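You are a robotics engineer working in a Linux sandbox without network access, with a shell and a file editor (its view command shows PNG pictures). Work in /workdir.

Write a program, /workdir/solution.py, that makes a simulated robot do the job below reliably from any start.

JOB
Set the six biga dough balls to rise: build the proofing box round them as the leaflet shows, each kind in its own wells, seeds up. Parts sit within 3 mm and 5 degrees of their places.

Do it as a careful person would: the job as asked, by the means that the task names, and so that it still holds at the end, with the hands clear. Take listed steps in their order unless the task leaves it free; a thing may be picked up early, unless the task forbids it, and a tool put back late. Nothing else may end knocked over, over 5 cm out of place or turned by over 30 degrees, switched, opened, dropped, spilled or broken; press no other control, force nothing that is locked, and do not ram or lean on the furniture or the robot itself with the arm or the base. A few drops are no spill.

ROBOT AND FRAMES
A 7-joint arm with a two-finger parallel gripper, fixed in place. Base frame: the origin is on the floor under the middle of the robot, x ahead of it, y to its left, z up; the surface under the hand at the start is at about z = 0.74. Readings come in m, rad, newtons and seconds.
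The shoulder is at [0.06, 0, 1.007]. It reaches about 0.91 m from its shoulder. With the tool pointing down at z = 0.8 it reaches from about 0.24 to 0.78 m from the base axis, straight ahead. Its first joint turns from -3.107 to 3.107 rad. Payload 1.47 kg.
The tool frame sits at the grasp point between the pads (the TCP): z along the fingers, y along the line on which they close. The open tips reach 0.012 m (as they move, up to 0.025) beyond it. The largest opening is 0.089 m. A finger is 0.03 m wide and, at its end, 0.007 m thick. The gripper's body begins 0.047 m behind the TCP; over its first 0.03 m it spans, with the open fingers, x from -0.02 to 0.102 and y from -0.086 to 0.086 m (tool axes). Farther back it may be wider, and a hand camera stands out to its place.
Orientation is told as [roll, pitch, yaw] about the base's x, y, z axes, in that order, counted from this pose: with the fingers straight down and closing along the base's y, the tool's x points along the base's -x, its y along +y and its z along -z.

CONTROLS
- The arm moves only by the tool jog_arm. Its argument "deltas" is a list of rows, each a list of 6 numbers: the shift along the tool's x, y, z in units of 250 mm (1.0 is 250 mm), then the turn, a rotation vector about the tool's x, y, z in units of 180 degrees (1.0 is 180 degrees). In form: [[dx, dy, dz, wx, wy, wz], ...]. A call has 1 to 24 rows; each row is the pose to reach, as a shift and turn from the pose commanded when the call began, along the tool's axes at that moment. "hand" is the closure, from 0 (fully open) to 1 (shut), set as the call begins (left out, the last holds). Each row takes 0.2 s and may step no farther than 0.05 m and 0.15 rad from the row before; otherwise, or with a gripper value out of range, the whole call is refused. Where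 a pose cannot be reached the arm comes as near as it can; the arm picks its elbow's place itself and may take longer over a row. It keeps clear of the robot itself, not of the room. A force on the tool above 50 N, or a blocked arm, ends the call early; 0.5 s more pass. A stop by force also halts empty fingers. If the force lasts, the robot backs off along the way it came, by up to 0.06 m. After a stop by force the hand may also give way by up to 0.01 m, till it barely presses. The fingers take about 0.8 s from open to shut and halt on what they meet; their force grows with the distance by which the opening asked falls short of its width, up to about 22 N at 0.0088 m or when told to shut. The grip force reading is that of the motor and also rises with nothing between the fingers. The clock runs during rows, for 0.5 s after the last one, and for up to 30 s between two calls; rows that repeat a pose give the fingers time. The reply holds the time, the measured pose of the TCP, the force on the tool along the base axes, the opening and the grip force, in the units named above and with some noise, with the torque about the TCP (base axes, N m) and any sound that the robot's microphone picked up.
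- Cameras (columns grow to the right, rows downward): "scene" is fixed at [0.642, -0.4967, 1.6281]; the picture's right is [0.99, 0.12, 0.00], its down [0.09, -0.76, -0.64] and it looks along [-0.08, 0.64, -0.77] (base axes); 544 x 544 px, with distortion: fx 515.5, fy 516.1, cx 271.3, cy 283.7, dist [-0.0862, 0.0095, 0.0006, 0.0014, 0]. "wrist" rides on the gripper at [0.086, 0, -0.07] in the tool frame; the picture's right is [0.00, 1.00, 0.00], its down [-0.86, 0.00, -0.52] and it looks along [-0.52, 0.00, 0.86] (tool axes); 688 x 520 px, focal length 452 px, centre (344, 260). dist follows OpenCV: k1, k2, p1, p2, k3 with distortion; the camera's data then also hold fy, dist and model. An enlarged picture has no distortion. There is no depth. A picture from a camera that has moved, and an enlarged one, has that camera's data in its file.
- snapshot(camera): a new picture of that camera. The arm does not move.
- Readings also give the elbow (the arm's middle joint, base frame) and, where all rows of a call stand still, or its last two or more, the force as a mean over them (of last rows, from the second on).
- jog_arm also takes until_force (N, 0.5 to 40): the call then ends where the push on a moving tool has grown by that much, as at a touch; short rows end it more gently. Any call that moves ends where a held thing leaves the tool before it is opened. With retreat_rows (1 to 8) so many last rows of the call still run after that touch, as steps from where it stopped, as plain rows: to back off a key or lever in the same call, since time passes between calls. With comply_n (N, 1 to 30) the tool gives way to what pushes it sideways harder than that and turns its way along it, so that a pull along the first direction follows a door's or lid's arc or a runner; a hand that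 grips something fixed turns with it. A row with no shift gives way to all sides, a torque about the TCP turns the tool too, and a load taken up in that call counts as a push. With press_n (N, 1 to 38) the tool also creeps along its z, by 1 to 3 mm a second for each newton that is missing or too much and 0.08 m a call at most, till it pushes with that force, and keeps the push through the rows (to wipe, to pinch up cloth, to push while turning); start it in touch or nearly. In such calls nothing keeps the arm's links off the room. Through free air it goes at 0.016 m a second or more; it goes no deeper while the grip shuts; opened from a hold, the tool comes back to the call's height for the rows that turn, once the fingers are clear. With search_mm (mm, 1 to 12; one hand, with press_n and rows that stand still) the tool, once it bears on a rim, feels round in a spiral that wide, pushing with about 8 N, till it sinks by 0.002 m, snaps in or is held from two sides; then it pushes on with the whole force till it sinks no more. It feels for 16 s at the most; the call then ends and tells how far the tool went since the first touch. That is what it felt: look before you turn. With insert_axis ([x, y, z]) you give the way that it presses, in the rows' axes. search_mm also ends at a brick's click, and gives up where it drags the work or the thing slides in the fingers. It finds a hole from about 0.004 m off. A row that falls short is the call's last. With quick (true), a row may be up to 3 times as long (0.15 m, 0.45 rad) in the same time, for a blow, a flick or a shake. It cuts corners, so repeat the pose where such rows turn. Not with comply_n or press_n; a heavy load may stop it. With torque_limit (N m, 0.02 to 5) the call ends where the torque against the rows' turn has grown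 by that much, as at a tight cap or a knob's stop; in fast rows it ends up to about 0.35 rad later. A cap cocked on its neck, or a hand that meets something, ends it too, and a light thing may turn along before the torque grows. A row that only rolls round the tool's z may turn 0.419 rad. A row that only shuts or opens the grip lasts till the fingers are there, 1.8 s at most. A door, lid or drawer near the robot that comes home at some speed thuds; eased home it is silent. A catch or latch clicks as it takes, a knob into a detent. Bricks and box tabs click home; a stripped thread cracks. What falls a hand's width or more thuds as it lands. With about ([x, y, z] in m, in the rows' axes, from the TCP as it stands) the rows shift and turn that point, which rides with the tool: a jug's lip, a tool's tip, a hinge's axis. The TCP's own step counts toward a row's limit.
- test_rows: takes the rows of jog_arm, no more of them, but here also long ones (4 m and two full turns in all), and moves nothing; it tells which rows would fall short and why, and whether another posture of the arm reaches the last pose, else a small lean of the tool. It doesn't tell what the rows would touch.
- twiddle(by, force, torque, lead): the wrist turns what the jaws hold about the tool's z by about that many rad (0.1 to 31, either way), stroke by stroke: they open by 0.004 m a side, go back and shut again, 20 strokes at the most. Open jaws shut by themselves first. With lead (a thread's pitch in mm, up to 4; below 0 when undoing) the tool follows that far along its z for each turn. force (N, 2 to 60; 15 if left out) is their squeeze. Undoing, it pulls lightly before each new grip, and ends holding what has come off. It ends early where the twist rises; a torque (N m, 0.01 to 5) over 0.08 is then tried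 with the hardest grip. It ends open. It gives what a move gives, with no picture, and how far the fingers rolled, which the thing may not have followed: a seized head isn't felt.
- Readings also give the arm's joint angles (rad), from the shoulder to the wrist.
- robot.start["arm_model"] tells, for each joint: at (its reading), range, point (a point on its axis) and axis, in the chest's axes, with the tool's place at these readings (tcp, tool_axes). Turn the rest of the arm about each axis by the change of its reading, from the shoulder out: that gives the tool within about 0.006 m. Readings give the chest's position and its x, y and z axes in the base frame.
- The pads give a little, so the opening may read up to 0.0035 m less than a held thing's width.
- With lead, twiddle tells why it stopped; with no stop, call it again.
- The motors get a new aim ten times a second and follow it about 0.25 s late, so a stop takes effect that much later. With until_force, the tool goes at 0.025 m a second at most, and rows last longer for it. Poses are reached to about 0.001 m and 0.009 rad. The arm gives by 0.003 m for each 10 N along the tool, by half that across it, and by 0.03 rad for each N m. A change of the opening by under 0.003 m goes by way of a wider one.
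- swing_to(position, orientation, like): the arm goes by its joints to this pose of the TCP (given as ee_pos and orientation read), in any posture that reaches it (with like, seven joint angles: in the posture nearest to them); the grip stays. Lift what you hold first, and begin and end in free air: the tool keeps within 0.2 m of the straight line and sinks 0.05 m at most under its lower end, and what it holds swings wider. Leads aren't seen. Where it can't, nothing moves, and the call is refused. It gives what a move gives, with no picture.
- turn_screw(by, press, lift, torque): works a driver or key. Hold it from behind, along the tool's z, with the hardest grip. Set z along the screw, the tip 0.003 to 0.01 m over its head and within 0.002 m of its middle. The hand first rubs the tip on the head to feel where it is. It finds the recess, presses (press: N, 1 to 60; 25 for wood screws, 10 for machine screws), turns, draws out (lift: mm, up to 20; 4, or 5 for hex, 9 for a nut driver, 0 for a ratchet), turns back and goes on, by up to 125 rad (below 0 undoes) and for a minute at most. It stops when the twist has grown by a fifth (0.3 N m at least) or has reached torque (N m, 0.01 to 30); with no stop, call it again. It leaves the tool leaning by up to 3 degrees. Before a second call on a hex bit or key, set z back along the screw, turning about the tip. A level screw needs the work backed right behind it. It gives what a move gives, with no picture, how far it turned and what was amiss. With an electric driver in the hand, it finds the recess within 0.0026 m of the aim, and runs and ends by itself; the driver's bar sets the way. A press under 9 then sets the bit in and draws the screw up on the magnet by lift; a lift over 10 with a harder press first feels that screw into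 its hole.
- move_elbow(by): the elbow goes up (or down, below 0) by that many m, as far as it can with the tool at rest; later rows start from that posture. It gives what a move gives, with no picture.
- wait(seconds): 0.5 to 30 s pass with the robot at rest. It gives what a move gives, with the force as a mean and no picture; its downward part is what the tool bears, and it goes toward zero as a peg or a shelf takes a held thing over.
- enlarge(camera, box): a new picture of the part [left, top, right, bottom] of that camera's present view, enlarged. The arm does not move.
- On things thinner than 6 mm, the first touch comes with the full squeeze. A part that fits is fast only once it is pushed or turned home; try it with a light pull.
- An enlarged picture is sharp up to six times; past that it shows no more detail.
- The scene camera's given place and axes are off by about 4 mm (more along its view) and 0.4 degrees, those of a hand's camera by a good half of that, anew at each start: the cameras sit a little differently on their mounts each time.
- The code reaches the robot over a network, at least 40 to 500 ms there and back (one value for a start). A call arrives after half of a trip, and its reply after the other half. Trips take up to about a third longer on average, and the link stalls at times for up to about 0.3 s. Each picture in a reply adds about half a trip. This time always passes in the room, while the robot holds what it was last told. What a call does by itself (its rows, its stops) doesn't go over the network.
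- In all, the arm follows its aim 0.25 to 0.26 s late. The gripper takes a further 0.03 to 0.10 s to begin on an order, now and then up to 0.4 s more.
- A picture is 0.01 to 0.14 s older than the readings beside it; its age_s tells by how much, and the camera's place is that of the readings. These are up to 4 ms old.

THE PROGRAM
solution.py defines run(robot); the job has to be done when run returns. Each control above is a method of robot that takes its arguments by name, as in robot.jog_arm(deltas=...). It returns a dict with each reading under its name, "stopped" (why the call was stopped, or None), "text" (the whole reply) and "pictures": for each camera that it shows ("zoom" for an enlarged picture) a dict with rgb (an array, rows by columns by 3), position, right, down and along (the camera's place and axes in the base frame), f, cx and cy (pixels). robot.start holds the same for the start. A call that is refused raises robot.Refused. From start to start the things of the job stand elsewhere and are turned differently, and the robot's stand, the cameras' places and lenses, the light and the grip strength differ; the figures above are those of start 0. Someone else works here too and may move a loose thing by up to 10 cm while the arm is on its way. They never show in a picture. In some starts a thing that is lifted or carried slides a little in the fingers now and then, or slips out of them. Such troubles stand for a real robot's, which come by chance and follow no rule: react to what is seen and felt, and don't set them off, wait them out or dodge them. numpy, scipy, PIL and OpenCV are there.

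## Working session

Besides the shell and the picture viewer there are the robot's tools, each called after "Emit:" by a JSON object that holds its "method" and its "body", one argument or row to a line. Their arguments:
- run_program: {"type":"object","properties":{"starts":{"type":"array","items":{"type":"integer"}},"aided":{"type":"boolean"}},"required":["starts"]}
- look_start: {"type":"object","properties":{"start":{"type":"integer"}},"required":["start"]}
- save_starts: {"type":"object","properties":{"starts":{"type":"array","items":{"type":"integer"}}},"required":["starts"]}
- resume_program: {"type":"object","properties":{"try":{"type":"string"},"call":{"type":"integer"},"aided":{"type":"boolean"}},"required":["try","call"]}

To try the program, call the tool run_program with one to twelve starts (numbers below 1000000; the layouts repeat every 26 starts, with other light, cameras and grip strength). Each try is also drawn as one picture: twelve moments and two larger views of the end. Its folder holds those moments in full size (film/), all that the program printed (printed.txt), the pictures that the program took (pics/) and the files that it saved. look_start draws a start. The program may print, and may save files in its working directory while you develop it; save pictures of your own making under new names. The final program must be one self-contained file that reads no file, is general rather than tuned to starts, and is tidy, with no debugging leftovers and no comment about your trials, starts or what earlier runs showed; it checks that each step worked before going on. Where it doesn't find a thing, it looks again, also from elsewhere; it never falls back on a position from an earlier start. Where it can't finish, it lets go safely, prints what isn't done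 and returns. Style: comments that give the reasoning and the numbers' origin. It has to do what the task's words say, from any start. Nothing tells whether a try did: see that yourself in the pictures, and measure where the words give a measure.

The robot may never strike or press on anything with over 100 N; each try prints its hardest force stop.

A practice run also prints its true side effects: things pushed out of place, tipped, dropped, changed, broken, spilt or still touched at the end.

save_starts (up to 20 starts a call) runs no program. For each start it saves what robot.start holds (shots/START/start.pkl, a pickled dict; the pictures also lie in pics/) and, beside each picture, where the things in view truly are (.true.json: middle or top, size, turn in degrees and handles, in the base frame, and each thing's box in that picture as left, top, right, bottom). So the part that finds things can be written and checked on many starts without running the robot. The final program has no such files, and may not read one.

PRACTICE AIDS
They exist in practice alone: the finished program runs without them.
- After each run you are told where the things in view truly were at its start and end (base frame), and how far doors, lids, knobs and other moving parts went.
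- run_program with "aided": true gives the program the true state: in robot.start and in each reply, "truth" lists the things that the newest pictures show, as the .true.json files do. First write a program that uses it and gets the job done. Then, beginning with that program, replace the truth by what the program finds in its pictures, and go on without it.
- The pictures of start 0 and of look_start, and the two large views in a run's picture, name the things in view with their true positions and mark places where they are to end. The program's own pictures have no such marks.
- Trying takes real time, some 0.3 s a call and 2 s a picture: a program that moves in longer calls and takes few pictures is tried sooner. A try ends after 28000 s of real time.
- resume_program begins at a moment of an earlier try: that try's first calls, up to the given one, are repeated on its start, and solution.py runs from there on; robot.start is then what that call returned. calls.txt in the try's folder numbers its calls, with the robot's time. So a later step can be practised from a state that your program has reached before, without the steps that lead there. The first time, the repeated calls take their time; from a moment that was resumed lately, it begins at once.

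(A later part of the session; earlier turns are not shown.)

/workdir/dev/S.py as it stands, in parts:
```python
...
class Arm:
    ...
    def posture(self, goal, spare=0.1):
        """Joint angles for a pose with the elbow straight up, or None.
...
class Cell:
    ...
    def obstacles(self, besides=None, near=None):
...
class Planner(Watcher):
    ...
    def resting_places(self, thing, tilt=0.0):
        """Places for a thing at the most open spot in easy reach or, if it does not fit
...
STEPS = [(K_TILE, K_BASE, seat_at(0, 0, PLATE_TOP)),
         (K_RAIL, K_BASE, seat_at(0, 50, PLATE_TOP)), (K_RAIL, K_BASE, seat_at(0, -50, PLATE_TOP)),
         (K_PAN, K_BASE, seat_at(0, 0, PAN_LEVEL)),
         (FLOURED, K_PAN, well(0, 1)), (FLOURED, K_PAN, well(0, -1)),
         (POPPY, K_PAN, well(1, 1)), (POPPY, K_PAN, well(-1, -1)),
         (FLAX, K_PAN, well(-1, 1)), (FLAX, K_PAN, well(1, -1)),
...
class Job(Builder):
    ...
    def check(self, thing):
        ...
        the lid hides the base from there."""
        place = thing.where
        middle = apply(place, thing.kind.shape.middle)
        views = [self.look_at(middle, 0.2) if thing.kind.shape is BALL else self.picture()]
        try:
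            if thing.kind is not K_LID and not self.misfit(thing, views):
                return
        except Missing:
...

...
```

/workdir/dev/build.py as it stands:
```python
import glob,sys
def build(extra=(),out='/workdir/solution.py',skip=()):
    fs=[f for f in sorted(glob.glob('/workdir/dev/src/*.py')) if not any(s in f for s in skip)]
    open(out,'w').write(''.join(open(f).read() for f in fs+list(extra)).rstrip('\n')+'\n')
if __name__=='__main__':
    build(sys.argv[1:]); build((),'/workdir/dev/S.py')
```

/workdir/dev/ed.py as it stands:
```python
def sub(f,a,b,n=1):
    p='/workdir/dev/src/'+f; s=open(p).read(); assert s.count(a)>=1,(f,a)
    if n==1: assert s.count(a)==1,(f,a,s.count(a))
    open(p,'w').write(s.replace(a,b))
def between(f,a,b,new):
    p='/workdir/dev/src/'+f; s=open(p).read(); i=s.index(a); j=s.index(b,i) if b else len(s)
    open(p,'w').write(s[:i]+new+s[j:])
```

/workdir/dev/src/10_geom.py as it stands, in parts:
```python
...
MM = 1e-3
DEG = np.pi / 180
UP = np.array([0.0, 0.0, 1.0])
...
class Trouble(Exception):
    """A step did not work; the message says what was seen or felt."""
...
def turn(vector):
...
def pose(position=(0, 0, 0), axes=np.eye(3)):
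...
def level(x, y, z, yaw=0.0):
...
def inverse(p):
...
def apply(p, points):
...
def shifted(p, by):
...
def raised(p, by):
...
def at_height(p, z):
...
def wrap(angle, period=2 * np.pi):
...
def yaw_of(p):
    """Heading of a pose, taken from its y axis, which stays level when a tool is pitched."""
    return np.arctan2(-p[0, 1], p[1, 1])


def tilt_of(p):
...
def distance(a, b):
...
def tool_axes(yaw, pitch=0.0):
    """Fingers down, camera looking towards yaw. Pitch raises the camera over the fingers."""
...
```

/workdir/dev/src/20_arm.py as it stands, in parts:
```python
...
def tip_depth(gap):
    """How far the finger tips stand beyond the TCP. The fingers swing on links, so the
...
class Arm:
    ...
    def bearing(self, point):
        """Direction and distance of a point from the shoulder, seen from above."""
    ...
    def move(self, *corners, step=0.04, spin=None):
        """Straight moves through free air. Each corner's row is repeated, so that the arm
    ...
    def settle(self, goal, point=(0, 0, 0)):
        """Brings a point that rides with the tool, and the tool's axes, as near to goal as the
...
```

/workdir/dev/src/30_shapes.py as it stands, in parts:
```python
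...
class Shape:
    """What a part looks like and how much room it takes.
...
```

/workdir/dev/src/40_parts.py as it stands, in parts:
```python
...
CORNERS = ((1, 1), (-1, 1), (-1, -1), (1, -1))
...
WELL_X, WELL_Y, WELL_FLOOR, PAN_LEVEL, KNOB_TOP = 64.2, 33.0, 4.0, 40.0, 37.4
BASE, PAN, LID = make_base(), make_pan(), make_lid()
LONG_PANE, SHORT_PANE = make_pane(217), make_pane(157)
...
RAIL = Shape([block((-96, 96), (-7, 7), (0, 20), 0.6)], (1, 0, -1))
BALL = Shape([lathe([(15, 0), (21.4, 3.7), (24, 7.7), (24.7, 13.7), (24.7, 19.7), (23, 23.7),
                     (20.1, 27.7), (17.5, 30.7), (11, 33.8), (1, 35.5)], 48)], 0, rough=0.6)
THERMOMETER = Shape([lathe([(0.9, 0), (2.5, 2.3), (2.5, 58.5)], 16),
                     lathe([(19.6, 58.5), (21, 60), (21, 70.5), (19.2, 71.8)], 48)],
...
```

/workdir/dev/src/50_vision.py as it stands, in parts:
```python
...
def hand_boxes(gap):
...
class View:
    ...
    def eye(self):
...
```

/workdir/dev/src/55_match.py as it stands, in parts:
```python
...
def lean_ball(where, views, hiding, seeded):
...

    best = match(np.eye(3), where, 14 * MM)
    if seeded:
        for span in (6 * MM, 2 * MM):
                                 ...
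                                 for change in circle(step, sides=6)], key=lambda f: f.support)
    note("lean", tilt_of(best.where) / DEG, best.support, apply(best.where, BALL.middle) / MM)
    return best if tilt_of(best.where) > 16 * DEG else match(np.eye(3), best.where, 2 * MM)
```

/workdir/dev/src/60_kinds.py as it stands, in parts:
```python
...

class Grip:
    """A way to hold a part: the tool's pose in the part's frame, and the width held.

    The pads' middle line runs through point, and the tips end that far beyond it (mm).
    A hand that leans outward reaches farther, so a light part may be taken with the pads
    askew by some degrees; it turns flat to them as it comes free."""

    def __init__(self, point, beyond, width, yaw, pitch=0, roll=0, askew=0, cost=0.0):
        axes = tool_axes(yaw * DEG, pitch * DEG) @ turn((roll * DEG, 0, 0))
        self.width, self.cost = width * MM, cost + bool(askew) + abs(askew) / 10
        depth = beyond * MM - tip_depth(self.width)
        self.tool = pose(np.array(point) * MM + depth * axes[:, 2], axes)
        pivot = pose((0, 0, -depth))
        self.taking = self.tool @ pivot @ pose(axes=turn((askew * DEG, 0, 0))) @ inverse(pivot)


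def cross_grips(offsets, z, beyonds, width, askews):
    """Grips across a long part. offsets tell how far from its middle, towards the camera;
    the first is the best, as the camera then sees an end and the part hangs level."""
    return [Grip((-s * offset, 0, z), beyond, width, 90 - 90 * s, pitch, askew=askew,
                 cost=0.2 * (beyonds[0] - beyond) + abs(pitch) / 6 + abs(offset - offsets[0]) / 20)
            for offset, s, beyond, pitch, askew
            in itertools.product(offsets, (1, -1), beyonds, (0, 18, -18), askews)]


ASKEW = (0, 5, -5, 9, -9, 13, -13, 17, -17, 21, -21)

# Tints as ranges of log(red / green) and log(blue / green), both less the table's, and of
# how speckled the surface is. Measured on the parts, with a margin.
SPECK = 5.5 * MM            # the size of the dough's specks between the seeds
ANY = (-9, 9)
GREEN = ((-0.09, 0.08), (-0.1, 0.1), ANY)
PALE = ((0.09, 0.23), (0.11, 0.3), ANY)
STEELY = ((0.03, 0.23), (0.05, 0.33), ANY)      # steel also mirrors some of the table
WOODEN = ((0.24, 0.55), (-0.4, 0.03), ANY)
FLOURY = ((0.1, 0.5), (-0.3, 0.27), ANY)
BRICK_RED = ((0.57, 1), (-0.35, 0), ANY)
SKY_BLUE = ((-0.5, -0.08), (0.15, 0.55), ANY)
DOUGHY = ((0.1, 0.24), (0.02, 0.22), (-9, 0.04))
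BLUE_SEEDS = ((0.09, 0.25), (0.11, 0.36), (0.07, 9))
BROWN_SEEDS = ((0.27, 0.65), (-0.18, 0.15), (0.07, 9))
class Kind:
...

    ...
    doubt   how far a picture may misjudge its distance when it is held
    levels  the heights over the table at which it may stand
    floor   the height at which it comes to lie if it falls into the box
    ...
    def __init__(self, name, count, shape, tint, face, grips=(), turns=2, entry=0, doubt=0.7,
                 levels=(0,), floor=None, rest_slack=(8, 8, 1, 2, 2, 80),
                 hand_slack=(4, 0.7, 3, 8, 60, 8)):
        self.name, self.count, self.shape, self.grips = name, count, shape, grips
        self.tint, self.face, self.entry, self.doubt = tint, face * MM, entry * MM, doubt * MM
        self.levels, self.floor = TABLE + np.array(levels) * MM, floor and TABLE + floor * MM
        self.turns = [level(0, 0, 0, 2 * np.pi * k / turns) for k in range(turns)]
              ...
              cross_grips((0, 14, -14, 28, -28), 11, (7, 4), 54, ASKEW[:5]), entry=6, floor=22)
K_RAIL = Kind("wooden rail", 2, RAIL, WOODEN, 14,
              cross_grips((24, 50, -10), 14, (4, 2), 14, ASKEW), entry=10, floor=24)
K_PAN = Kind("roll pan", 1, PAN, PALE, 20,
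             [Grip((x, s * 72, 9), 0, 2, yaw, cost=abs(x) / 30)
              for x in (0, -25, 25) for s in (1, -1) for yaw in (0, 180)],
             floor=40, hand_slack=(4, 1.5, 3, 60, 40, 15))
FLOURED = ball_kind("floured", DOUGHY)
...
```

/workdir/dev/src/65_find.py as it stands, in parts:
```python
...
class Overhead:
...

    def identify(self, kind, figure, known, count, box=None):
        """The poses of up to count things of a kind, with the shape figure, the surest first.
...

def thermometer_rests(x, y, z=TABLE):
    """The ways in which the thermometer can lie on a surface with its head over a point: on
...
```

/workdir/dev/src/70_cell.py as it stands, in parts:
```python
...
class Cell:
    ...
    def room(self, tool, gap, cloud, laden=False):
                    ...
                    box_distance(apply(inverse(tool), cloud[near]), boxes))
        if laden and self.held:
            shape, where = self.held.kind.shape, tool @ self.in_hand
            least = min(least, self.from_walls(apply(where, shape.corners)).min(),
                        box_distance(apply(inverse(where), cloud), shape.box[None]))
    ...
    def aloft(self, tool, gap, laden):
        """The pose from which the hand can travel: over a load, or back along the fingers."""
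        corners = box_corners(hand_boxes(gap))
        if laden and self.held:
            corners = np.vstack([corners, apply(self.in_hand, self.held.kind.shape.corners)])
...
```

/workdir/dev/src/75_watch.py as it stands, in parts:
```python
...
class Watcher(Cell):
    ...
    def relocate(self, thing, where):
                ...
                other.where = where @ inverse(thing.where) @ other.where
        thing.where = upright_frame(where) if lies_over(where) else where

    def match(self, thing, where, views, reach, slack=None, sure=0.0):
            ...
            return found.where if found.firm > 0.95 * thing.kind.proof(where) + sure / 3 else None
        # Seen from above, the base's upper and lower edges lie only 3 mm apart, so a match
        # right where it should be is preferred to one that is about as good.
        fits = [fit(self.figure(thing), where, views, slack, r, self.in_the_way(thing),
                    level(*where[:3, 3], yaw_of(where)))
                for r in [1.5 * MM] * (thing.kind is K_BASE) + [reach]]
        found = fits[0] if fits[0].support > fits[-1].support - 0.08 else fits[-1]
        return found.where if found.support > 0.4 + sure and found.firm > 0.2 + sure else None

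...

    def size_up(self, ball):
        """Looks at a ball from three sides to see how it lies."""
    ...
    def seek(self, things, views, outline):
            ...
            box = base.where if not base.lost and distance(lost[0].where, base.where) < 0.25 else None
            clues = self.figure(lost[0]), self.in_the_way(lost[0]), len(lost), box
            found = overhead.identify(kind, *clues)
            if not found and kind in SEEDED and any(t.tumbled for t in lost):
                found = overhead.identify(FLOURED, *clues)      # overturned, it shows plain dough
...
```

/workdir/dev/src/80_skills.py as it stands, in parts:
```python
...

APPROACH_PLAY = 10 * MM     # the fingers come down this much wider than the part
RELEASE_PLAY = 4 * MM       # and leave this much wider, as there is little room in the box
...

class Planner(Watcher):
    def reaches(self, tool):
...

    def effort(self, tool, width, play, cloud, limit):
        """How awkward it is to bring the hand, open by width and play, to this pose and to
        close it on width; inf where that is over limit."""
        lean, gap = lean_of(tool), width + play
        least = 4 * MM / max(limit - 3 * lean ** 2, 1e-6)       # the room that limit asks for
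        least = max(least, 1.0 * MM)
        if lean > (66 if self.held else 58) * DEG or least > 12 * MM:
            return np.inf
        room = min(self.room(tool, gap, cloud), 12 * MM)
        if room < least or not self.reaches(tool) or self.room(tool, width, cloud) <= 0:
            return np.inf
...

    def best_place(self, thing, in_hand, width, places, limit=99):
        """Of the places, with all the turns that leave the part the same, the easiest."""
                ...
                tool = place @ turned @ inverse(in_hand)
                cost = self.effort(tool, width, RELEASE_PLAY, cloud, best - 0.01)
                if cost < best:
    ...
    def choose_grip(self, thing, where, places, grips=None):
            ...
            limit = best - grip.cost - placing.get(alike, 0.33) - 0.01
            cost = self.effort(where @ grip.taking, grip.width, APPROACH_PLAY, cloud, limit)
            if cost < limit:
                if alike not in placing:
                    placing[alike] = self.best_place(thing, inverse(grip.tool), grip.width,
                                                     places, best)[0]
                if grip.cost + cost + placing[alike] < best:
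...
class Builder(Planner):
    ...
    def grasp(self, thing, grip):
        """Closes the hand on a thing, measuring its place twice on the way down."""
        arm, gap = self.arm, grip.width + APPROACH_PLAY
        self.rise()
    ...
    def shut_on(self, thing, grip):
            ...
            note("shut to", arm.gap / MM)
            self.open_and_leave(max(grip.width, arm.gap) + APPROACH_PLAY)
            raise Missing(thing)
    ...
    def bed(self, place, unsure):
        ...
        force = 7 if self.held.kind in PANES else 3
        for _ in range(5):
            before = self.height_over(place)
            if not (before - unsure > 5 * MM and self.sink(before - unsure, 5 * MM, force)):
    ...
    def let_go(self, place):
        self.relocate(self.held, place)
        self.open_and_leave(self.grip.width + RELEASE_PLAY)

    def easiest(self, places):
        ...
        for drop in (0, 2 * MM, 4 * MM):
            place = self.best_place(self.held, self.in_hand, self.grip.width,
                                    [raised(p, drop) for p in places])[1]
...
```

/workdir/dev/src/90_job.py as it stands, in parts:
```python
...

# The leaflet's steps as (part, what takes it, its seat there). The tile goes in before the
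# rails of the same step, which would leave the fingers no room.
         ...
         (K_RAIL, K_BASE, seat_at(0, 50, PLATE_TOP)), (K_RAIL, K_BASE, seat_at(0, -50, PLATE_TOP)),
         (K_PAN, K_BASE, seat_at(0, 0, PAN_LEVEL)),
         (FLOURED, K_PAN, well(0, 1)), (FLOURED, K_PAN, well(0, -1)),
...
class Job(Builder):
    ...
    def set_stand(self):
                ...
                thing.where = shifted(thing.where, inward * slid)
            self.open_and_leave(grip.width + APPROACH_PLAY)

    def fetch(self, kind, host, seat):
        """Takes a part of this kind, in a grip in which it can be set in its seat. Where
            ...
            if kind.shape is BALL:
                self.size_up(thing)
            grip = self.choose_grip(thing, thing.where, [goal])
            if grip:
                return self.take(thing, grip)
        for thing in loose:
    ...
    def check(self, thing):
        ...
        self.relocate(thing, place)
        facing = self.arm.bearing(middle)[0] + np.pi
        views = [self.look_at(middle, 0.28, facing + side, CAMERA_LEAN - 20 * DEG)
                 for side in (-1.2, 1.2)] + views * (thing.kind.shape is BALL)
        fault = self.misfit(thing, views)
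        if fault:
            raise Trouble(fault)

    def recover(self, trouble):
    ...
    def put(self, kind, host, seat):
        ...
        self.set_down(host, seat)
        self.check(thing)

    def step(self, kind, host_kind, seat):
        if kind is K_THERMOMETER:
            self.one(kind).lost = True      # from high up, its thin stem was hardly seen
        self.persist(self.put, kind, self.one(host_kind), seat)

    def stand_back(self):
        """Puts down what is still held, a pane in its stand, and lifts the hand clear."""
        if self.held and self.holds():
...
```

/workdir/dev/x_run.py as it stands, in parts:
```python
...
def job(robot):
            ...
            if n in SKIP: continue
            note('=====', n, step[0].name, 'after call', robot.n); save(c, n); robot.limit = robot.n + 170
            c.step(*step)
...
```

```bash
cd /workdir/dev; cp -r src /tmp/src_bak; cat > /tmp/e1.py <<'E'
from ed import *
# yaw of rolled poses
sub('10_geom.py','''    """Heading of a pose, taken from its y axis, which stays level when a tool is pitched."""
    return np.arctan2(-p[0, 1], p[1, 1])''','''    """Heading of a pose: by its y axis, which stays level when it is pitched, or else by its x."""
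    return np.arctan2(-p[0, 1], p[1, 1]) if abs(p[2, 1]) < 0.8 else np.arctan2(p[1, 0], p[0, 0])''')
sub('40_parts.py','''BALL = Shape([lathe''','''ON_SIDE = pose((0, 10 * MM, 7 * MM), turn((90 * DEG, 0, 0)))        # a rail that has fallen over
BALL = Shape([lathe''')
between('60_kinds.py','class Grip:','ASKEW =','''class Grip:
    """A way to hold a part: the tool's pose in the part's frame, and the width held.

    The pads' middle line runs through point, and the tips end that far beyond it (mm).
    A hand that leans outward reaches farther, so a light part may be taken with the pads
    askew by some degrees; it turns flat to them as it comes free."""

    def __init__(self, point, beyond, width, yaw, pitch=0, roll=0, askew=0, cost=0.0):
        axes = tool_axes(yaw * DEG, pitch * DEG) @ turn((roll * DEG, 0, 0))
        self.width, self.cost = width * MM, cost + bool(askew) + abs(askew) / 10
        depth = beyond * MM - tip_depth(self.width)
        self.tool = pose(np.array(point) * MM + depth * axes[:, 2], axes)
        pivot = pose((0, 0, -depth))
        self.taking = self.tool @ pivot @ pose(axes=turn((askew * DEG, 0, 0))) @ inverse(pivot)
        # The openings with which the fingers come and go; there is little room in the box.
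        self.coming, self.going = self.width + 10 * MM, self.width + 4 * MM
        self.steepest = 58 * DEG            # leaning farther, the wrist comes near the table


def cross_grips(offsets, z, beyonds, width, askews):
    """Grips across a long part. offsets tell how far from its middle, towards the camera;
    the first is the best, as the camera then sees an end and the part hangs level."""
    return [Grip((-s * offset, 0, z), beyond, width, 90 - 90 * s, pitch, askew=askew,
                 cost=0.2 * (beyonds[0] - beyond) + abs(pitch) / 6 + abs(offset - offsets[0]) / 20)
            for offset, s, beyond, pitch, askew
            in itertools.product(offsets, (1, -1), beyonds, (0, 18, -18), askews)]


def rail_grips():
    """Those for a rail on its side only serve to roll it upright: see Job.right_rail."""
    grips = cross_grips((24, 50, -10), 14, (4, 2), 14, ASKEW)
    for yaw in (0, np.pi):
        frame = level(0, 0, 0, yaw) @ inverse(ON_SIDE)
        for grip in cross_grips((42, 60), 7, (4, 2), 20, ASKEW[:7]):
            grip.tool, grip.taking = frame @ grip.tool, frame @ grip.taking
            grip.going, grip.steepest = grip.width + 12 * MM, 65 * DEG
            grips.append(grip)
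    return grips


''')
sub('60_kinds.py','''K_RAIL = Kind("wooden rail", 2, RAIL, WOODEN, 14,
              cross_grips((24, 50, -10), 14, (4, 2), 14, ASKEW), entry=10, floor=24)''','''K_RAIL = Kind("wooden rail", 2, RAIL, WOODEN, 14, rail_grips(), entry=10, floor=24)''')
sub('60_kinds.py','for x in (0, -25, 25) for s','for x in (0, -30, 30) for s')
# identify
between('65_find.py','    def identify(','def thermometer_rests','''    def identify(self, kind, figure, known, count, box, tumbled):
        """The poses of up to count things of a kind, with the shape figure, the surest first.

        known lists the (shape, pose) of other things. With box, the base's pose, they are
        also looked for in the box."""
        carrier = {BALL: BOARD, THERMOMETER: BLOCK}.get(kind.shape)
        shapes = (LONG_PANE, SHORT_PANE) if kind in PANES else (kind.shape,)
        twins = [p for p in known if p[0] in shapes]
        areas = [(z, self.within, [p for p in known if p[0] is not carrier]) for z in kind.levels]
        if tumbled and kind in (K_TILE, K_RAIL):        # pan, lid and board are about as high
            areas.append((kind.floor, self.within, twins))
        elif box is not None and kind.floor:
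            areas.append((kind.floor, self.region(apply(box, BASE.corners)), twins))
        rests = [np.eye(4)] + [ON_SIDE] * (tumbled and kind is K_RAIL)
        spare = 10 if kind is FLOURED else 2        # flour and steel have the same tint
        matches = [(tinted, pin_down(kind, figure, where @ rest, self.views, known))
                   for z, within, masks in areas
                   for tinted, where in self.sightings(kind, z, masks, count + spare, within)
                   for rest in rests]
        found = []
        for tinted, match in sorted(matches, key=lambda m: -m[0] - 2 * m[1].support):
            note("   cand", kind.name, tinted, match.support, match.where[:3, 3] / MM, tilt_of(match.where) / DEG)
            if match.support > kind.proof(match.where) \\
                    and all(distance(match.where, w) > 0.03 for w in found) \\
                    and all(distance(match.where, w) > 0.02 for _, w in twins):
                found.append(match.where)
        return found[:count]


''')
sub('75_watch.py','''            clues = self.figure(lost[0]), self.in_the_way(lost[0]), len(lost), box
            found = overhead.identify(kind, *clues)
            if not found and kind in SEEDED and any(t.tumbled for t in lost):''','''            tumbled = any(t.tumbled for t in lost)
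            clues = self.figure(lost[0]), self.in_the_way(lost[0]), len(lost), box, tumbled
            found = overhead.identify(kind, *clues)
            if not found and kind in SEEDED and tumbled:''')
sub('75_watch.py','''        thing.where = upright_frame(where) if lies_over(where) else where''','''        spun = thing.kind.shape in (BALL, THERMOMETER) and lies_over(where)
        thing.where = upright_frame(where) if spun else where''')
sub('75_watch.py','''        # Seen from above, the base's upper and lower edges lie only 3 mm apart, so a match
        # right where it should be is preferred to one that is about as good.
        fits = [fit(self.figure(thing), where, views, slack, r, self.in_the_way(thing),
                    level(*where[:3, 3], yaw_of(where)))
                for r in [1.5 * MM] * (thing.kind is K_BASE) + [reach]]
        found = fits[0] if fits[0].support > fits[-1].support - 0.08 else fits[-1]
''','''        frame = level(*where[:3, 3], yaw_of(where))

        def fitted(guess, within):
            return fit(self.figure(thing), guess, views, slack, within, self.in_the_way(thing), frame)

        found = fitted(where, reach)
        if thing.kind is K_BASE:
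            # Seen from above, its upper and lower edges lie only 3 mm apart, so a match right
            # where it should be is preferred to one that is about as good.
            close = fitted(where, 1.5 * MM)
            found = close if close.support > found.support - 0.08 else found
        elif thing.kind in PANES and not thing.host and found.support < 0.8:
            # The stand's slots let a pane lean by 3 degrees either way.
            leaning = max((fitted(frame @ pose((0, y * MM, 0), turn((lean * DEG, 0, 0))), 3 * MM)
                           for y in (-3, 0, 3) for lean in (-2.6, 2.6)), key=lambda f: f.support)
            found = leaning if leaning.support > found.support + 0.08 else found
''')
# higher carry
sub('70_cell.py','''        if laden and self.held:
            corners = np.vstack([corners, apply(self.in_hand, self.held.kind.shape.corners)])
        short = max(self.ceiling() - apply(tool, corners)[:, 2].min(), 0)''','''        lowest = apply(tool, corners)[:, 2].min()
        if laden and self.held:
            load = apply(tool @ self.in_hand, self.held.kind.shape.corners)
            lowest = min(lowest, load[:, 2].min() - self.held.kind.droop)
        short = max(self.ceiling() - lowest, 0)''')
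sub('70_cell.py','''        corners = box_corners(hand_boxes(gap))
        lowest = apply(tool, corners)[:, 2].min()''','''        lowest = apply(tool, box_corners(hand_boxes(gap)))[:, 2].min()''')
sub('60_kinds.py','''    levels  the heights''','''    droop   how far its end may sink on the way, should it swing in the fingers
    levels  the heights''')
sub('60_kinds.py','''                 levels=(0,), floor=None, rest_slack''','''                 droop=0, levels=(0,), floor=None, rest_slack''')
sub('60_kinds.py','''        self.tint, self.face, self.entry, self.doubt = tint, face * MM, entry * MM, doubt * MM
''','''        self.tint = tint
        self.face, self.entry, self.doubt, self.droop = np.array([face, entry, doubt, droop]) * MM
''')
sub('60_kinds.py','rail_grips(), entry=10, floor=24)','rail_grips(), entry=10, droop=15, floor=24)')
sub('60_kinds.py','             floor=40, hand_slack=(4, 1.5','             droop=35, floor=40, hand_slack=(4, 1.5')
# planner
between('80_skills.py','APPROACH_PLAY = ','class Planner','''LAST_STRETCH = 0.04         # so far the fingers come and go along their own direction


''')
sub('80_skills.py','''    def effort(self, tool, width, play, cloud, limit):
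        """How awkward it is to bring the hand, open by width and play, to this pose and to
        close it on width; inf where that is over limit."""
        lean, gap = lean_of(tool), width + play''','''    def effort(self, tool, grip, gap, cloud, limit):
        """How awkward it is to bring the hand, open by gap, to this pose and to close it in
        that grip; inf where that is over limit."""
        lean = lean_of(tool)''')
sub('80_skills.py','if lean > (66 if self.held else 58) * DEG or','if lean > grip.steepest + bool(self.held) * 8 * DEG or')
sub('80_skills.py','self.room(tool, width, cloud) <= 0','self.room(tool, grip.width, cloud) <= 0')
sub('80_skills.py','def best_place(self, thing, in_hand, width, places','def best_place(self, thing, in_hand, grip, places')
sub('80_skills.py','self.effort(tool, width, RELEASE_PLAY, cloud','self.effort(tool, grip, grip.going, cloud')
sub('80_skills.py','self.effort(where @ grip.taking, grip.width, APPROACH_PLAY, cloud','self.effort(where @ grip.taking, grip, grip.coming, cloud')
sub('80_skills.py','''inverse(grip.tool), grip.width,
                                                     places, best)[0]''','''inverse(grip.tool), grip, places, best)[0]''')
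sub('80_skills.py','self.arm, grip.width + APPROACH_PLAY','self.arm, grip.coming')
sub('80_skills.py','self.open_and_leave(max(grip.width, arm.gap) + APPROACH_PLAY)','self.open_and_leave(grip.coming + max(arm.gap - grip.width, 0))')
sub('80_skills.py','self.open_and_leave(self.grip.width + RELEASE_PLAY)','self.open_and_leave(self.grip.going)')
sub('80_skills.py','self.in_hand, self.grip.width,','self.in_hand, self.grip,')
sub('80_skills.py','''        for _ in range(5):
            before = self''','''        for _ in range(15):
            before = self''')
sub('90_job.py','self.open_and_leave(grip.width + APPROACH_PLAY)','self.open_and_leave(grip.coming)')
# tilt acceptance
sub('55_match.py','''    best = match(np.eye(3), where, 14 * MM)
''','''    best = match(np.eye(3), where, 14 * MM)
''')
between('55_match.py','    note("lean"',None,'''    upright, tilt = match(np.eye(3), best.where, 2 * MM), tilt_of(best.where)
    note("lean", tilt / DEG, best.support, upright.support, apply(best.where, BALL.middle) / MM)
    tilted = tilt > 60 * DEG or (tilt > 16 * DEG and best.support > upright.support + 0.01)
    return best if tilted else upright


''')
# job
sub('90_job.py','''    def fetch(self, kind''','''    def right_rail(self, rail):
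        """Stands a rail that lies on its side upright on the lid's knob; on the table, the
        hand has no room to lean so far. Rolled by 63 degrees, the rail is past its balance
        (55 degrees) and sinks onto its narrow face as the fingers open."""
        self.find(K_LID)
        lid = self.one(K_LID)
        self.refit(lid, self.side_views(lid))
        knob = apply(lid.where, UP * KNOB_TOP * MM)
        edge = pose((0, RAIL.box[0, 1], 0))
        on_edge = edge @ pose(axes=turn((27 * DEG, 0, 0))) @ inverse(edge)
        places = [level(*knob, yaw * DEG) @ on_edge for yaw in range(0, 360, 15)]
        grip = self.choose_grip(rail, rail.where, places)
        if not grip:
            raise Bump("there is no way to stand the rail up")
        self.take(rail, grip)
        self.lay_down(places)
        rail.where, rail.lost = level(*knob, yaw_of(rail.where)), False

    def fetch(self, kind''')
sub('90_job.py','''                self.size_up(thing)
            grip =''','''                self.size_up(thing)
            if kind is K_RAIL and lies_over(thing.where):
                self.right_rail(thing)
            grip =''')
sub('90_job.py','''        facing = self.arm.bearing(middle)[0] + np.pi
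        views = [self.look_at(middle, 0.28, facing + side, CAMERA_LEAN - 20 * DEG)
                 for side in (-1.2, 1.2)] + views * (thing.kind.shape is BALL)
        fault = self.misfit(thing, views)
        if fault:
            raise Trouble(fault)
''','''        fault = self.misfit(thing, self.side_views(thing) + views * (thing.kind.shape is BALL))
        if fault:
            raise Trouble(fault)

    def true_up(self):
        """The pan lies loose on the rails, and the fingers may have pushed it as they left a
        well. So it is slid back to its place before the panes shut it in."""
        self.find(K_BASE, K_PAN)
        arm, base, pan = self.arm, self.one(K_BASE), self.one(K_PAN)
        wells = np.array([(x * WELL_X, y * WELL_Y, 0) for x, y in CORNERS]) * MM
        for enough in (1.3 * MM, 1.7 * MM, 2.3 * MM, 2.3 * MM):
            views = self.side_views(pan)
            self.refit(base, views, 3 * MM, HOST_SLACK)
            self.refit(pan, views, 3 * MM, pan.kind.rest_slack * (1, 1, 0, 0, 0, 1))
            place = min((base.where @ PAN_SEAT @ turned for turned in K_PAN.turns),
                        key=lambda p: abs(wrap(yaw_of(p) - yaw_of(pan.where))))
            note("pan", (inverse(place) @ pan.where)[:3, 3] / MM, wrap(yaw_of(pan.where) - yaw_of(place)) / DEG)
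            if np.hypot(*(apply(place, wells) - apply(pan.where, wells)).T[:2]).max() < enough:
                pan.host, pan.seat = base, PAN_SEAT
                return
            back = at_height(place, pan.where[2, 3]) @ inverse(level(*pan.where[:3, 3], yaw_of(pan.where)))
            grip = self.choose_grip(pan, pan.where, [place])
            if not grip:
                break
            self.grasp(pan, grip)
            arm.settle(back @ arm.tool, (inverse(arm.tool) @ pan.where)[:3, 3])
            self.relocate(pan, back @ pan.where)
            self.open_and_leave(grip.coming)
        raise Trouble("the roll pan has been pushed out of its place")
''')
sub('90_job.py','''(K_PAN, K_BASE, seat_at(0, 0, PAN_LEVEL)),''','''(K_PAN, K_BASE, PAN_SEAT),''')
sub('90_job.py','''# The leaflet's steps''','''PAN_SEAT = seat_at(0, 0, PAN_LEVEL)

# The leaflet's steps''')
sub('90_job.py','''        self.check(thing)

''','''        self.check(thing)
        if kind is FLOURED:                 # it has no seeds to show its tilt from above
            self.size_up(thing)
            if tilt_of(thing.where) > 24 * DEG:
                raise Trouble(f"the {kind.name} lies askew")

''')
sub('90_job.py','''        self.persist(self.put, kind, self.one(host_kind), seat)
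''','''        self.persist(self.put, kind, self.one(host_kind), seat)
        if host_kind is K_PAN and all(t.host for t in self.things if t.kind.shape is BALL):
            self.persist(self.true_up)
''')
sub('75_watch.py','''    def size_up(self''','''    def side_views(self, thing):
        middle = apply(thing.where, thing.kind.shape.middle)
        facing = self.arm.bearing(middle)[0] + np.pi
        return [self.look_at(middle, 0.28, facing + side, CAMERA_LEAN - 20 * DEG) for side in (-1.2, 1.2)]

    def size_up(self''')
E
PYTHONPATH=. python3 /tmp/e1.py; grep -n "PLAY" src/*; sed -i 's/robot.n + 170/robot.n + 320/' x_run.py; cd ..; python3 dev/build.py dev/x_debug.py dev/x_run.py; cat dev/x_tilt.py; ls runs | sed 's/_start.*//' | uniq -c | tail -12; ls runs | tail -60 | tr '\n' ' '
```

```text
def run(robot):
    robot = Spy(robot); robot.limit = 400
    try:
        c = Job(robot); c.persist(c.get_ready); LOG.append(('lens', c.lens.fix)); save(c, 0)
        balls = [t for t in robot.truth.values() if 'dough' in t['name']]
        plain = [t for t in balls if t['tilt'] < 3]
        todo = [t for t in balls if t['tilt'] > 3] + [t for t in plain if 'floured' in t['name']] + [t for t in plain if 'floured' not in t['name']][:1]
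        for t in todo:
            middle = np.array(t['centre']); facing = c.arm.bearing(middle)[0] + np.pi; ns = []
            for side, slant in ((-1.2, 40), (0, 0), (1.2, 40), (np.pi, 30)):
                try: ns.append(c.look_at(middle, 0.24, facing + side, CAMERA_LEAN - slant * DEG).n)
                except Trouble as e: print(e)
            LOG.append(('ball', t, ns))
    except Exception: print(traceback.format_exc()[-500:])
    dump()
      4 023
      6 024
      6 025
      4 026
      4 027
      4 028
      6 029
      1 030
      8 031
     10 032
      1 033
     12 034
024_start54 024_start56 024_start58 024_start60 025_start52 025_start53 025_start54 025_start56 025_start58 025_start60 026_start53 026_start55 026_start57 026_start59 027_start61 027_start62 027_start63 027_start64 028_start65 028_start66 028_start67 028_start68 029_start69 029_start70 029_start71 029_start72 029_start73 029_start74 030_start72 031_start100 031_start101 031_start103 031_start79 031_start81 031_start91 031_start96 031_start99 032_start105 032_start124 032_start126 032_start75 032_start76 032_start77 032_start78 032_start80 032_start82 032_start83 033_start83 034_start211 034_start214 034_start215 034_start216 034_start217 034_start218 034_start219 034_start220 034_start221 034_start222 034_start224 034_start226 
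```

```bash
cd /workdir/dev; cat > /tmp/e1.py <<'E'
from ed import *
sub('90_job.py','''            self.size_up(thing)
            if tilt_of(thing.where) > 24 * DEG:
                raise Trouble(f"the {kind.name} lies askew")
''','''            place = thing.where
            self.size_up(thing)
            if tilt_of(thing.where) > 24 * DEG:
                raise Trouble(f"the {kind.name} lies askew")
            thing.where = place
''')
E
PYTHONPATH=. python3 /tmp/e1.py; cd ..; python3 dev/build.py dev/x_debug.py dev/x_run.py
cat > dev/st.py <<'E'
import sys,pickle,glob,types,numpy as np,time
sys.path.insert(0,'/workdir/dev')
import S
from S import *
S.note=lambda *a:None
np.set_printoptions(suppress=True,linewidth=200,precision=2)
def restore(c, st):
    a = c.arm; a.rest, a.rest_tool, a.pivots, a.axes, a.limits = st["model"]
    c.lens.fix, c.lens.cast, c.table = st['fix'], st['cast'], st['table'].astype(float); c.walls = st.get('walls', c.walls); c.drawn = st.get('drawn', 0); c.arm.aim = st['aim']; c.arm.asked_gap = st['asked']
    for t, (k, w, h, si, lost) in zip(c.things, st['things']):
        assert k==t.kind.name
        t.home = w; t.where, t.host, t.seat, t.lost = w, c.things[h] if h >= 0 else None, STEPS[si[0]][2] if si else None, lost
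s0=pickle.load(open(glob.glob('/workdir/shots/*/start.pkl')[0],'rb'))
def cell(d,k=0):
    st=[e[1] for e in pickle.load(open(d+'/log.pkl','rb')) if e[0]=='state'][k]
    c=Job(types.SimpleNamespace(start=s0)); restore(c,st); return c
def layouts(k=0):
    seen=set()
    for d in sorted(glob.glob('/workdir/runs/0*'))[::-1]:
        n=int(d.split('start')[1].split('_')[0])%26
        if n in seen: continue
        try: c=cell(d,k)
        except Exception as e: continue
        seen.add(n); yield n,d,c
E
cat > dev/t95.py <<'E'
from st import *
for n,d,c in layouts(1):
    lid=c.one(K_LID); rail=c.one(K_RAIL); t0=time.time()
    if lid.lost or rail.host: continue
    rail.where=rail.where@ON_SIDE
    knob = apply(lid.where, UP * KNOB_TOP * MM)
    edge = pose((0, RAIL.box[0, 1], 0))
    on_edge = edge @ pose(axes=turn((27 * DEG, 0, 0))) @ inverse(edge)
    places = [level(*knob, yaw * DEG) @ on_edge for yaw in range(0, 360, 15)]
    g=c.choose_grip(rail,rail.where,places)
    r=None
    if g:
        cost,p=c.best_place(rail,inverse(g.tool),g,places)
        up=level(*knob,yaw_of(p)); g2=c.choose_grip(rail,up,[c.one(K_BASE).where@STEPS[1][2]])
        r=(round(cost,1),c.arm.posture(p@g.tool),c.room(p@g.tool,g.going,c.obstacles(rail))/MM,bool(g2),sum(c.best_place(rail,inverse(g.tool),g,[q])[1] is not None for q in places))
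    print(n,'r %.2f'%c.arm.bearing(knob)[1],r,'%.0fs'%(time.time()-t0),flush=True)
E
cd dev; python3 t95.py
```

```text
18 r 0.53 (np.float64(4.4), array([ 1.62,  0.3 ,  0.  ,  2.48, -2.12,  0.89, -1.91]), np.float64(5.307386852085337), True, 4) 5s
16 r 0.46 (np.float64(4.5), array([ 1.76,  0.31,  0.  ,  2.48, -1.46,  1.11, -1.97]), np.float64(4.559551645711628), True, 2) 5s
14 r 0.37 (np.float64(4.4), array([ 0.65,  0.9 ,  0.  ,  1.39,  0.12,  1.94, -1.47]), np.float64(5.3075443842120995), True, 3) 6s
13 r 0.55 (np.float64(4.5), array([ 1.2 ,  0.69,  0.  ,  1.84, -1.36,  1.13,  0.88]), np.float64(4.399453522772282), True, 6) 6s
12 r 0.50 (np.float64(4.4), array([ 1.64,  0.26,  0.  ,  2.56, -2.12,  0.9 , -1.88]), np.float64(5.324551158356485), True, 5) 5s
11 r 0.50 (np.float64(4.4), array([ 1.72,  0.27,  0.  ,  2.54, -2.03,  0.93, -1.9 ]), np.float64(5.308143715863152), True, 4) 3s
10 r 0.52 (np.float64(4.4), array([0.74, 0.27, 0.  , 2.54, 2.43, 0.83, 1.81]), np.float64(5.312539360109081), True, 6) 5s
9 r 0.53 (np.float64(4.4), array([ 1.86,  0.57,  0.  ,  2.04, -1.52,  1.05,  0.97]), np.float64(5.330241991826145), True, 6) 4s
8 r 0.47 (np.float64(4.4), array([ 1.78,  0.39,  0.  ,  2.34, -1.66,  1.02,  1.11]), np.float64(5.307287846887702), True, 5) 6s
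7 r 0.38 (np.float64(4.5), array([ 1.13,  0.35,  0.  ,  2.42, -1.32,  1.16,  1.17]), np.float64(4.4169457163744426), True, 4) 6s
6 r 0.42 (np.float64(4.5), array([ 1.7 ,  0.26,  0.  ,  2.56, -1.79,  1.  ,  1.22]), np.float64(4.400777629470718), True, 4) 7s
3 r 0.48 (np.float64(4.4), array([ 1.29,  0.53,  0.  ,  2.1 , -1.34,  1.16,  1.02]), np.float64(5.308088946517778), True, 6) 4s
4 r 0.52 (np.float64(4.4), array([ 1.37,  0.25,  0.  ,  2.55, -2.73,  0.78, -1.72]), np.float64(5.308721625720639), True, 4) 6s
2 r 0.51 (np.float64(4.4), array([ 1.32,  0.64,  0.  ,  1.93, -1.29,  1.19,  0.94]), np.float64(5.307875929719766), True, 6) 6s
0 r 0.46 (np.float64(4.5), array([ 1.78,  0.39,  0.  ,  2.36, -1.66,  1.02,  1.12]), np.float64(4.3996342248334654), True, 5) 4s
25 r 0.58 (np.float64(4.4), array([1.52, 0.39, 0.  , 2.34, 2.38, 0.77, 1.89]), np.float64(5.31611305342279), True, 5) 7s
24 r 0.46 (np.float64(4.4), array([ 1.67,  0.17,  0.  ,  2.7 , -2.12,  0.94, -1.83]), np.float64(5.309282208778461), True, 4) 6s
23 r 0.58 (np.float64(4.4), array([ 1.86,  0.46,  0.  ,  2.23, -1.8 ,  0.94, -2.07]), np.float64(5.307578462830944), True, 6) 5s
22 r 0.43 (np.float64(4.5), array([ 1.21,  0.4 ,  0.  ,  2.33, -1.46,  1.1 ,  1.11]), np.float64(4.413272405463185), True, 3) 6s
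20 r 0.53 (np.float64(4.5), array([ 1.47,  0.27,  0.  ,  2.52, -2.6 ,  0.79, -1.77]), np.float64(4.400722923207466), True, 4) 5s
1 r 0.48 (np.float64(4.4), array([0.64, 0.18, 0.  , 2.67, 2.35, 0.89, 1.8 ]), np.float64(5.307983848347698), True, 8) 5s
21 r 0.52 (np.float64(4.4), array([ 1.2 ,  0.6 ,  0.  ,  1.99, -1.4 ,  1.12,  0.95]), np.float64(5.309426087550597), True, 6) 4s
19 r 0.46 (np.float64(4.5), array([ 1.69,  0.19,  0.  ,  2.67, -2.09,  0.94, -1.84]), np.float64(4.399701005990716), True, 4) 5s
17 r 0.46 (np.float64(4.4), array([ 1.87,  0.52,  0.  ,  2.13, -1.3 ,  1.18,  1.03]), np.float64(5.3085106952561985), True, 5) 8s
15 r 0.42 (np.float64(4.5), array([ 1.2 ,  0.38,  0.  ,  2.37, -1.48,  1.1 ,  1.13]), np.float64(4.399802990111375), True, 4) 7s
```

```bash
cd /workdir; cat > dev/x_side.py <<'E'

_step = Job.step
def step(c, kind, host, seat):
    if seat is STEPS[1][2]:
        rail = c.one(K_RAIL)
        edge = pose((0, RAIL.box[0, 1], 0))
        places = [raised(p, 8 * MM) @ t @ edge @ pose(axes=turn((52 * DEG, 0, 0))) @ inverse(edge) for p in c.resting_places(rail) for t in K_RAIL.turns]
        c.take(rail, c.choose_grip(rail, rail.where, places, K_RAIL.grips[:396])); c.lay_down(places); note('TIPPED')
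    if kind is FLOURED:
        pan = c.one(K_PAN); g = c.choose_grip(pan, pan.where, [pan.where]); c.grasp(pan, g)
        c.arm.move(shifted(c.arm.aim, (.003, -.002, 0)) @ level(0, 0, 0, .02)); c.open_and_leave(g.coming); note('PUSHED')
        return c.persist(c.true_up)
    _step(c, kind, host, seat)
Job.step = step
LAST = 5
E
python3 dev/build.py dev/x_debug.py dev/x_run.py dev/x_side.py
```

```text
(no output)
```

Emit:
{"method": "run_program", "body": {
  "starts": [15,17,19,21],
  "aided": true
}}

```text
start 15: the program ran to its end; ended at 136 s after 58 calls; force stops 0; side effects: none; picture: runs/035_start15/film.png
truly, at the start (base frame, m): proofing box base middle [0.467, -0.044, 0.799], turned -97.0 degrees; terracotta warming tile middle [0.306, -0.044, 0.748], turned -93.0 degrees; roll pan middle [0.558, -0.305, 0.752], turned -95.0 degrees; wooden rail middle [0.609, -0.067, 0.75], turned -88.0 degrees; wooden rail middle [0.654, -0.063, 0.75], turned -94.0 degrees; floured dough ball middle [0.37, -0.524, 0.758], turned -170.0 degrees; floured dough ball middle [0.398, -0.3, 0.77], turned 132.0 degrees; poppy seed dough ball middle [0.386, -0.395, 0.77], turned 7.0 degrees; poppy seed dough ball middle [0.264, -0.491, 0.763], turned -180.0 degrees; flax seed dough ball middle [0.312, -0.161, 0.758], turned 92.0 degrees; flax seed dough ball middle [0.469, -0.499, 0.758], turned -150.0 degrees; short side pane middle [0.533, 0.201, 0.797], turned -82.0 degrees; short side pane middle [0.572, 0.207, 0.797], turned -82.0 degrees; long side pane middle [0.612, 0.212, 0.797], turned -82.0 degrees; long side pane middle [0.652, 0.217, 0.797], turned -82.0 degrees; proofing box lid middle [0.386, 0.274, 0.759], turned -92.0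 degrees
truly, at the end (base frame, m): proofing box base middle [0.467, -0.044, 0.799], turned -97.0 degrees; terracotta warming tile middle [0.466, -0.043, 0.768], turned -97.0 degrees; roll pan middle [0.558, -0.305, 0.752], turned -95.0 degrees; wooden rail middle [0.609, -0.067, 0.75], turned -88.0 degrees; wooden rail middle [0.654, -0.063, 0.75], turned -94.0 degrees; floured dough ball middle [0.37, -0.524, 0.758], turned -170.0 degrees; floured dough ball middle [0.398, -0.3, 0.77], turned 132.0 degrees; poppy seed dough ball middle [0.386, -0.395, 0.77], turned 7.0 degrees; poppy seed dough ball middle [0.264, -0.491, 0.763], turned -180.0 degrees; flax seed dough ball middle [0.469, -0.499, 0.758], turned -150.0 degrees; short side pane middle [0.533, 0.201, 0.797], turned -82.0 degrees; short side pane middle [0.572, 0.207, 0.797], turned -82.0 degrees; long side pane middle [0.612, 0.212, 0.797], turned -82.0 degrees; long side pane middle [0.652, 0.217, 0.797], turned -82.0 degrees; proofing box lid middle [0.386, 0.274, 0.759], turned -92.0 degrees; dial thermometer middle [0.757, -0.468, 0.753], turned -107.0 degrees
lost []
 "solution.py", line 2345, in step
    c.take(rail, c.choose_grip(rail, rail.where, places, K_RAIL.grips[:396])); c.lay_down(places); note('TIPPED')
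    ~~~~~~^^^^^^^^^^^^^^^^^^^^^^^^^^^^^^^^^^^^^^^^^^^^^^^^^^^^^^^^^^^^^^^^^^^
  File "solution.py", line 1786, in take
    self.grasp(thing, grip)
    ~~~~~~~~~~^^^^^^^^^^^^^
  File "solution.py", line 1770, in grasp
    arm, gap = self.arm, grip.coming
                         ^^^^^^^^^^^
AttributeError: 'NoneType' object has no attribute 'coming'

start 17: the program ran to its end; ended at 124 s after 49 calls; force stops 0; side effects: none; picture: runs/035_start17/film.png
truly, at the start (base frame, m): proofing box base middle [0.398, 0.337, 0.799], turned -47.0 degrees; terracotta warming tile middle [0.269, 0.221, 0.748], turned -44.0 degrees; roll pan middle [0.682, 0.199, 0.752], turned -138.0 degrees; wooden rail middle [0.502, 0.416, 0.75], turned -43.0 degrees; wooden rail middle [0.576, 0.41, 0.75], turned -45.0 degrees; floured dough ball middle [0.352, 0.12, 0.758], turned -97.0 degrees; floured dough ball middle [0.555, 0.084, 0.77], turned -91.0 degrees; poppy seed dough ball middle [0.604, -0.083, 0.758], turned -19.0 degrees; poppy seed dough ball middle [0.64, 0.015, 0.77], turned 143.0 degrees; flax seed dough ball middle [0.833, 0.048, 0.758], turned -122.0 degrees; flax seed dough ball middle [0.467, 0.055, 0.77], turned 145.0 degrees; short side pane middle [0.223, 0.589, 0.797], turned -30.0 degrees; short side pane middle [0.243, 0.623, 0.797], turned -30.0 degrees; long side pane middle [0.263, 0.658, 0.797], turned -30.0 degrees; long side pane middle [0.283, 0.693, 0.797], turned -30.0 degrees; proofing box lid middle [0.136, 0.453, 0.759], turned -46.0 degrees
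truly, at the end (base frame, m): proofing box base middle [0.398, 0.337, 0.799], turned -47.0 degrees; terracotta warming tile middle [0.399, 0.338, 0.768], turned -47.0 degrees; roll pan middle [0.682, 0.199, 0.752], turned -138.0 degrees; wooden rail middle [0.502, 0.416, 0.75], turned -43.0 degrees; wooden rail middle [0.576, 0.41, 0.75], turned -45.0 degrees; floured dough ball middle [0.352, 0.12, 0.758], turned -97.0 degrees; floured dough ball middle [0.555, 0.084, 0.77], turned -91.0 degrees; poppy seed dough ball middle [0.604, -0.083, 0.758], turned -19.0 degrees; poppy seed dough ball middle [0.64, 0.015, 0.77], turned 143.0 degrees; flax seed dough ball middle [0.833, 0.048, 0.758], turned -122.0 degrees; flax seed dough ball middle [0.467, 0.055, 0.77], turned 145.0 degrees; short side pane middle [0.223, 0.589, 0.797], turned -30.0 degrees; long side pane middle [0.283, 0.693, 0.797], turned -30.0 degrees; proofing box lid middle [0.136, 0.453, 0.759], turned -46.0 degrees; dial thermometer middle [0.692, -0.051, 0.753], turned 81.0 degrees; floured board middle [0.528, 0.061, 0.746], turned -45.0 degrees
lost []
 "solution.py", line 2345, in step
    c.take(rail, c.choose_grip(rail, rail.where, places, K_RAIL.grips[:396])); c.lay_down(places); note('TIPPED')
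    ~~~~~~^^^^^^^^^^^^^^^^^^^^^^^^^^^^^^^^^^^^^^^^^^^^^^^^^^^^^^^^^^^^^^^^^^^
  File "solution.py", line 1786, in take
    self.grasp(thing, grip)
    ~~~~~~~~~~^^^^^^^^^^^^^
  File "solution.py", line 1770, in grasp
    arm, gap = self.arm, grip.coming
                         ^^^^^^^^^^^
AttributeError: 'NoneType' object has no attribute 'coming'

start 19: the program ran to its end; ended at 158 s after 71 calls; force stops 0; side effects: none; picture: runs/035_start19/film.png
truly, at the start (base frame, m): proofing box base middle [0.426, 0.299, 0.799], turned -45.0 degrees; terracotta warming tile middle [0.274, 0.234, 0.748], turned -31.0 degrees; roll pan middle [0.696, 0.197, 0.752], turned -39.0 degrees; wooden rail middle [0.55, 0.383, 0.75], turned 122.0 degrees; wooden rail middle [0.262, 0.358, 0.75], turned 44.0 degrees; floured dough ball middle [0.537, -0.008, 0.77], turned 93.0 degrees; floured dough ball middle [0.846, -0.009, 0.758], turned 141.0 degrees; poppy seed dough ball middle [0.665, -0.087, 0.758], turned -138.0 degrees; poppy seed dough ball middle [0.459, 0.03, 0.77], turned -162.0 degrees; flax seed dough ball middle [0.716, -0.015, 0.758], turned -96.0 degrees; flax seed dough ball middle [0.578, 0.098, 0.77], turned 92.0 degrees; short side pane middle [0.277, 0.567, 0.797], turned -17.0 degrees; short side pane middle [0.288, 0.605, 0.797], turned -17.0 degrees; long side pane middle [0.3, 0.644, 0.797], turned -17.0 degrees; long side pane middle [0.312, 0.682, 0.797], turned -17.0 degrees; proofing box lid middle [0.124, 0.459, 0.759], turned -49.0 degrees
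truly, at the end (base frame, m): proofing box base middle [0.426, 0.299, 0.799], turned -45.0 degrees; terracotta warming tile middle [0.426, 0.299, 0.768], turned -45.0 degrees; roll pan middle [0.696, 0.197, 0.752], turned -39.0 degrees; wooden rail middle [0.55, 0.383, 0.75], turned 122.0 degrees; wooden rail middle [0.262, 0.358, 0.75], turned 44.0 degrees; floured dough ball middle [0.537, -0.008, 0.77], turned 93.0 degrees; floured dough ball middle [0.846, -0.009, 0.758], turned 141.0 degrees; poppy seed dough ball middle [0.665, -0.087, 0.758], turned -138.0 degrees; poppy seed dough ball middle [0.459, 0.03, 0.77], turned -162.0 degrees; flax seed dough ball middle [0.716, -0.015, 0.758], turned -96.0 degrees; flax seed dough ball middle [0.578, 0.098, 0.77], turned 92.0 degrees; short side pane middle [0.277, 0.567, 0.797], turned -17.0 degrees; short side pane middle [0.288, 0.605, 0.797], turned -17.0 degrees; long side pane middle [0.3, 0.644, 0.797], turned -17.0 degrees; long side pane middle [0.312, 0.682, 0.797], turned -17.0 degrees; proofing box lid middle [0.124, 0.459, 0.759], turned -49.0 degrees
lost []
 "solution.py", line 2345, in step
    c.take(rail, c.choose_grip(rail, rail.where, places, K_RAIL.grips[:396])); c.lay_down(places); note('TIPPED')
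    ~~~~~~^^^^^^^^^^^^^^^^^^^^^^^^^^^^^^^^^^^^^^^^^^^^^^^^^^^^^^^^^^^^^^^^^^^
  File "solution.py", line 1786, in take
    self.grasp(thing, grip)
    ~~~~~~~~~~^^^^^^^^^^^^^
  File "solution.py", line 1770, in grasp
    arm, gap = self.arm, grip.coming
                         ^^^^^^^^^^^
AttributeError: 'NoneType' object has no attribute 'coming'

start 21: the program ran to its end; ended at 121 s after 56 calls; force stops 0; side effects: none; picture: runs/035_start21/film.png
truly, at the start (base frame, m): proofing box base middle [0.519, 0.067, 0.799], turned -88.0 degrees; terracotta warming tile middle [0.345, 0.063, 0.748], turned -91.0 degrees; roll pan middle [0.595, -0.217, 0.752], turned -92.0 degrees; wooden rail middle [0.648, 0.122, 0.75], turned -87.0 degrees; wooden rail middle [0.693, 0.06, 0.75], turned -90.0 degrees; floured dough ball middle [0.345, 0.186, 0.758], turned 18.0 degrees; floured dough ball middle [0.33, -0.334, 0.764], turned -18.0 degrees; poppy seed dough ball middle [0.467, -0.326, 0.77], turned 137.0 degrees; poppy seed dough ball middle [0.37, -0.064, 0.758], turned -43.0 degrees; flax seed dough ball middle [0.53, -0.456, 0.758], turned 170.0 degrees; flax seed dough ball middle [0.328, -0.172, 0.763], turned -109.0 degrees; short side pane middle [0.569, 0.393, 0.797], turned -82.0 degrees; short side pane middle [0.609, 0.399, 0.797], turned -82.0 degrees; long side pane middle [0.648, 0.404, 0.797], turned -82.0 degrees; long side pane middle [0.688, 0.41, 0.797], turned -82.0 degrees; proofing box lid middle [0.427, 0.372, 0.759], turned -93.0 degrees
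truly, at the end (base frame, m): proofing box base middle [0.519, 0.067, 0.799], turned -88.0 degrees; terracotta warming tile middle [0.519, 0.067, 0.768], turned 92.0 degrees; roll pan middle [0.595, -0.217, 0.752], turned -92.0 degrees; wooden rail middle [0.648, 0.122, 0.75], turned -87.0 degrees; wooden rail middle [0.693, 0.06, 0.75], turned -90.0 degrees; floured dough ball middle [0.345, 0.186, 0.758], turned 18.0 degrees; floured dough ball middle [0.33, -0.334, 0.764], turned -18.0 degrees; poppy seed dough ball middle [0.467, -0.326, 0.77], turned 137.0 degrees; poppy seed dough ball middle [0.37, -0.064, 0.758], turned -43.0 degrees; flax seed dough ball middle [0.53, -0.456, 0.758], turned 170.0 degrees; flax seed dough ball middle [0.328, -0.172, 0.763], turned -109.0 degrees; short side pane middle [0.569, 0.393, 0.797], turned -82.0 degrees; short side pane middle [0.609, 0.399, 0.797], turned -82.0 degrees; long side pane middle [0.648, 0.404, 0.797], turned -82.0 degrees; long side pane middle [0.688, 0.41, 0.797], turned -82.0 degrees; proofing box lid middle [0.427, 0.372, 0.759], turned -93.0 degrees
lost []
 "solution.py", line 2345, in step
    c.take(rail, c.choose_grip(rail, rail.where, places, K_RAIL.grips[:396])); c.lay_down(places); note('TIPPED')
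    ~~~~~~^^^^^^^^^^^^^^^^^^^^^^^^^^^^^^^^^^^^^^^^^^^^^^^^^^^^^^^^^^^^^^^^^^^
  File "solution.py", line 1786, in take
    self.grasp(thing, grip)
    ~~~~~~~~~~^^^^^^^^^^^^^
  File "solution.py", line 1770, in grasp
    arm, gap = self.arm, grip.coming
                         ^^^^^^^^^^^
AttributeError: 'NoneType' object has no attribute 'coming'
```

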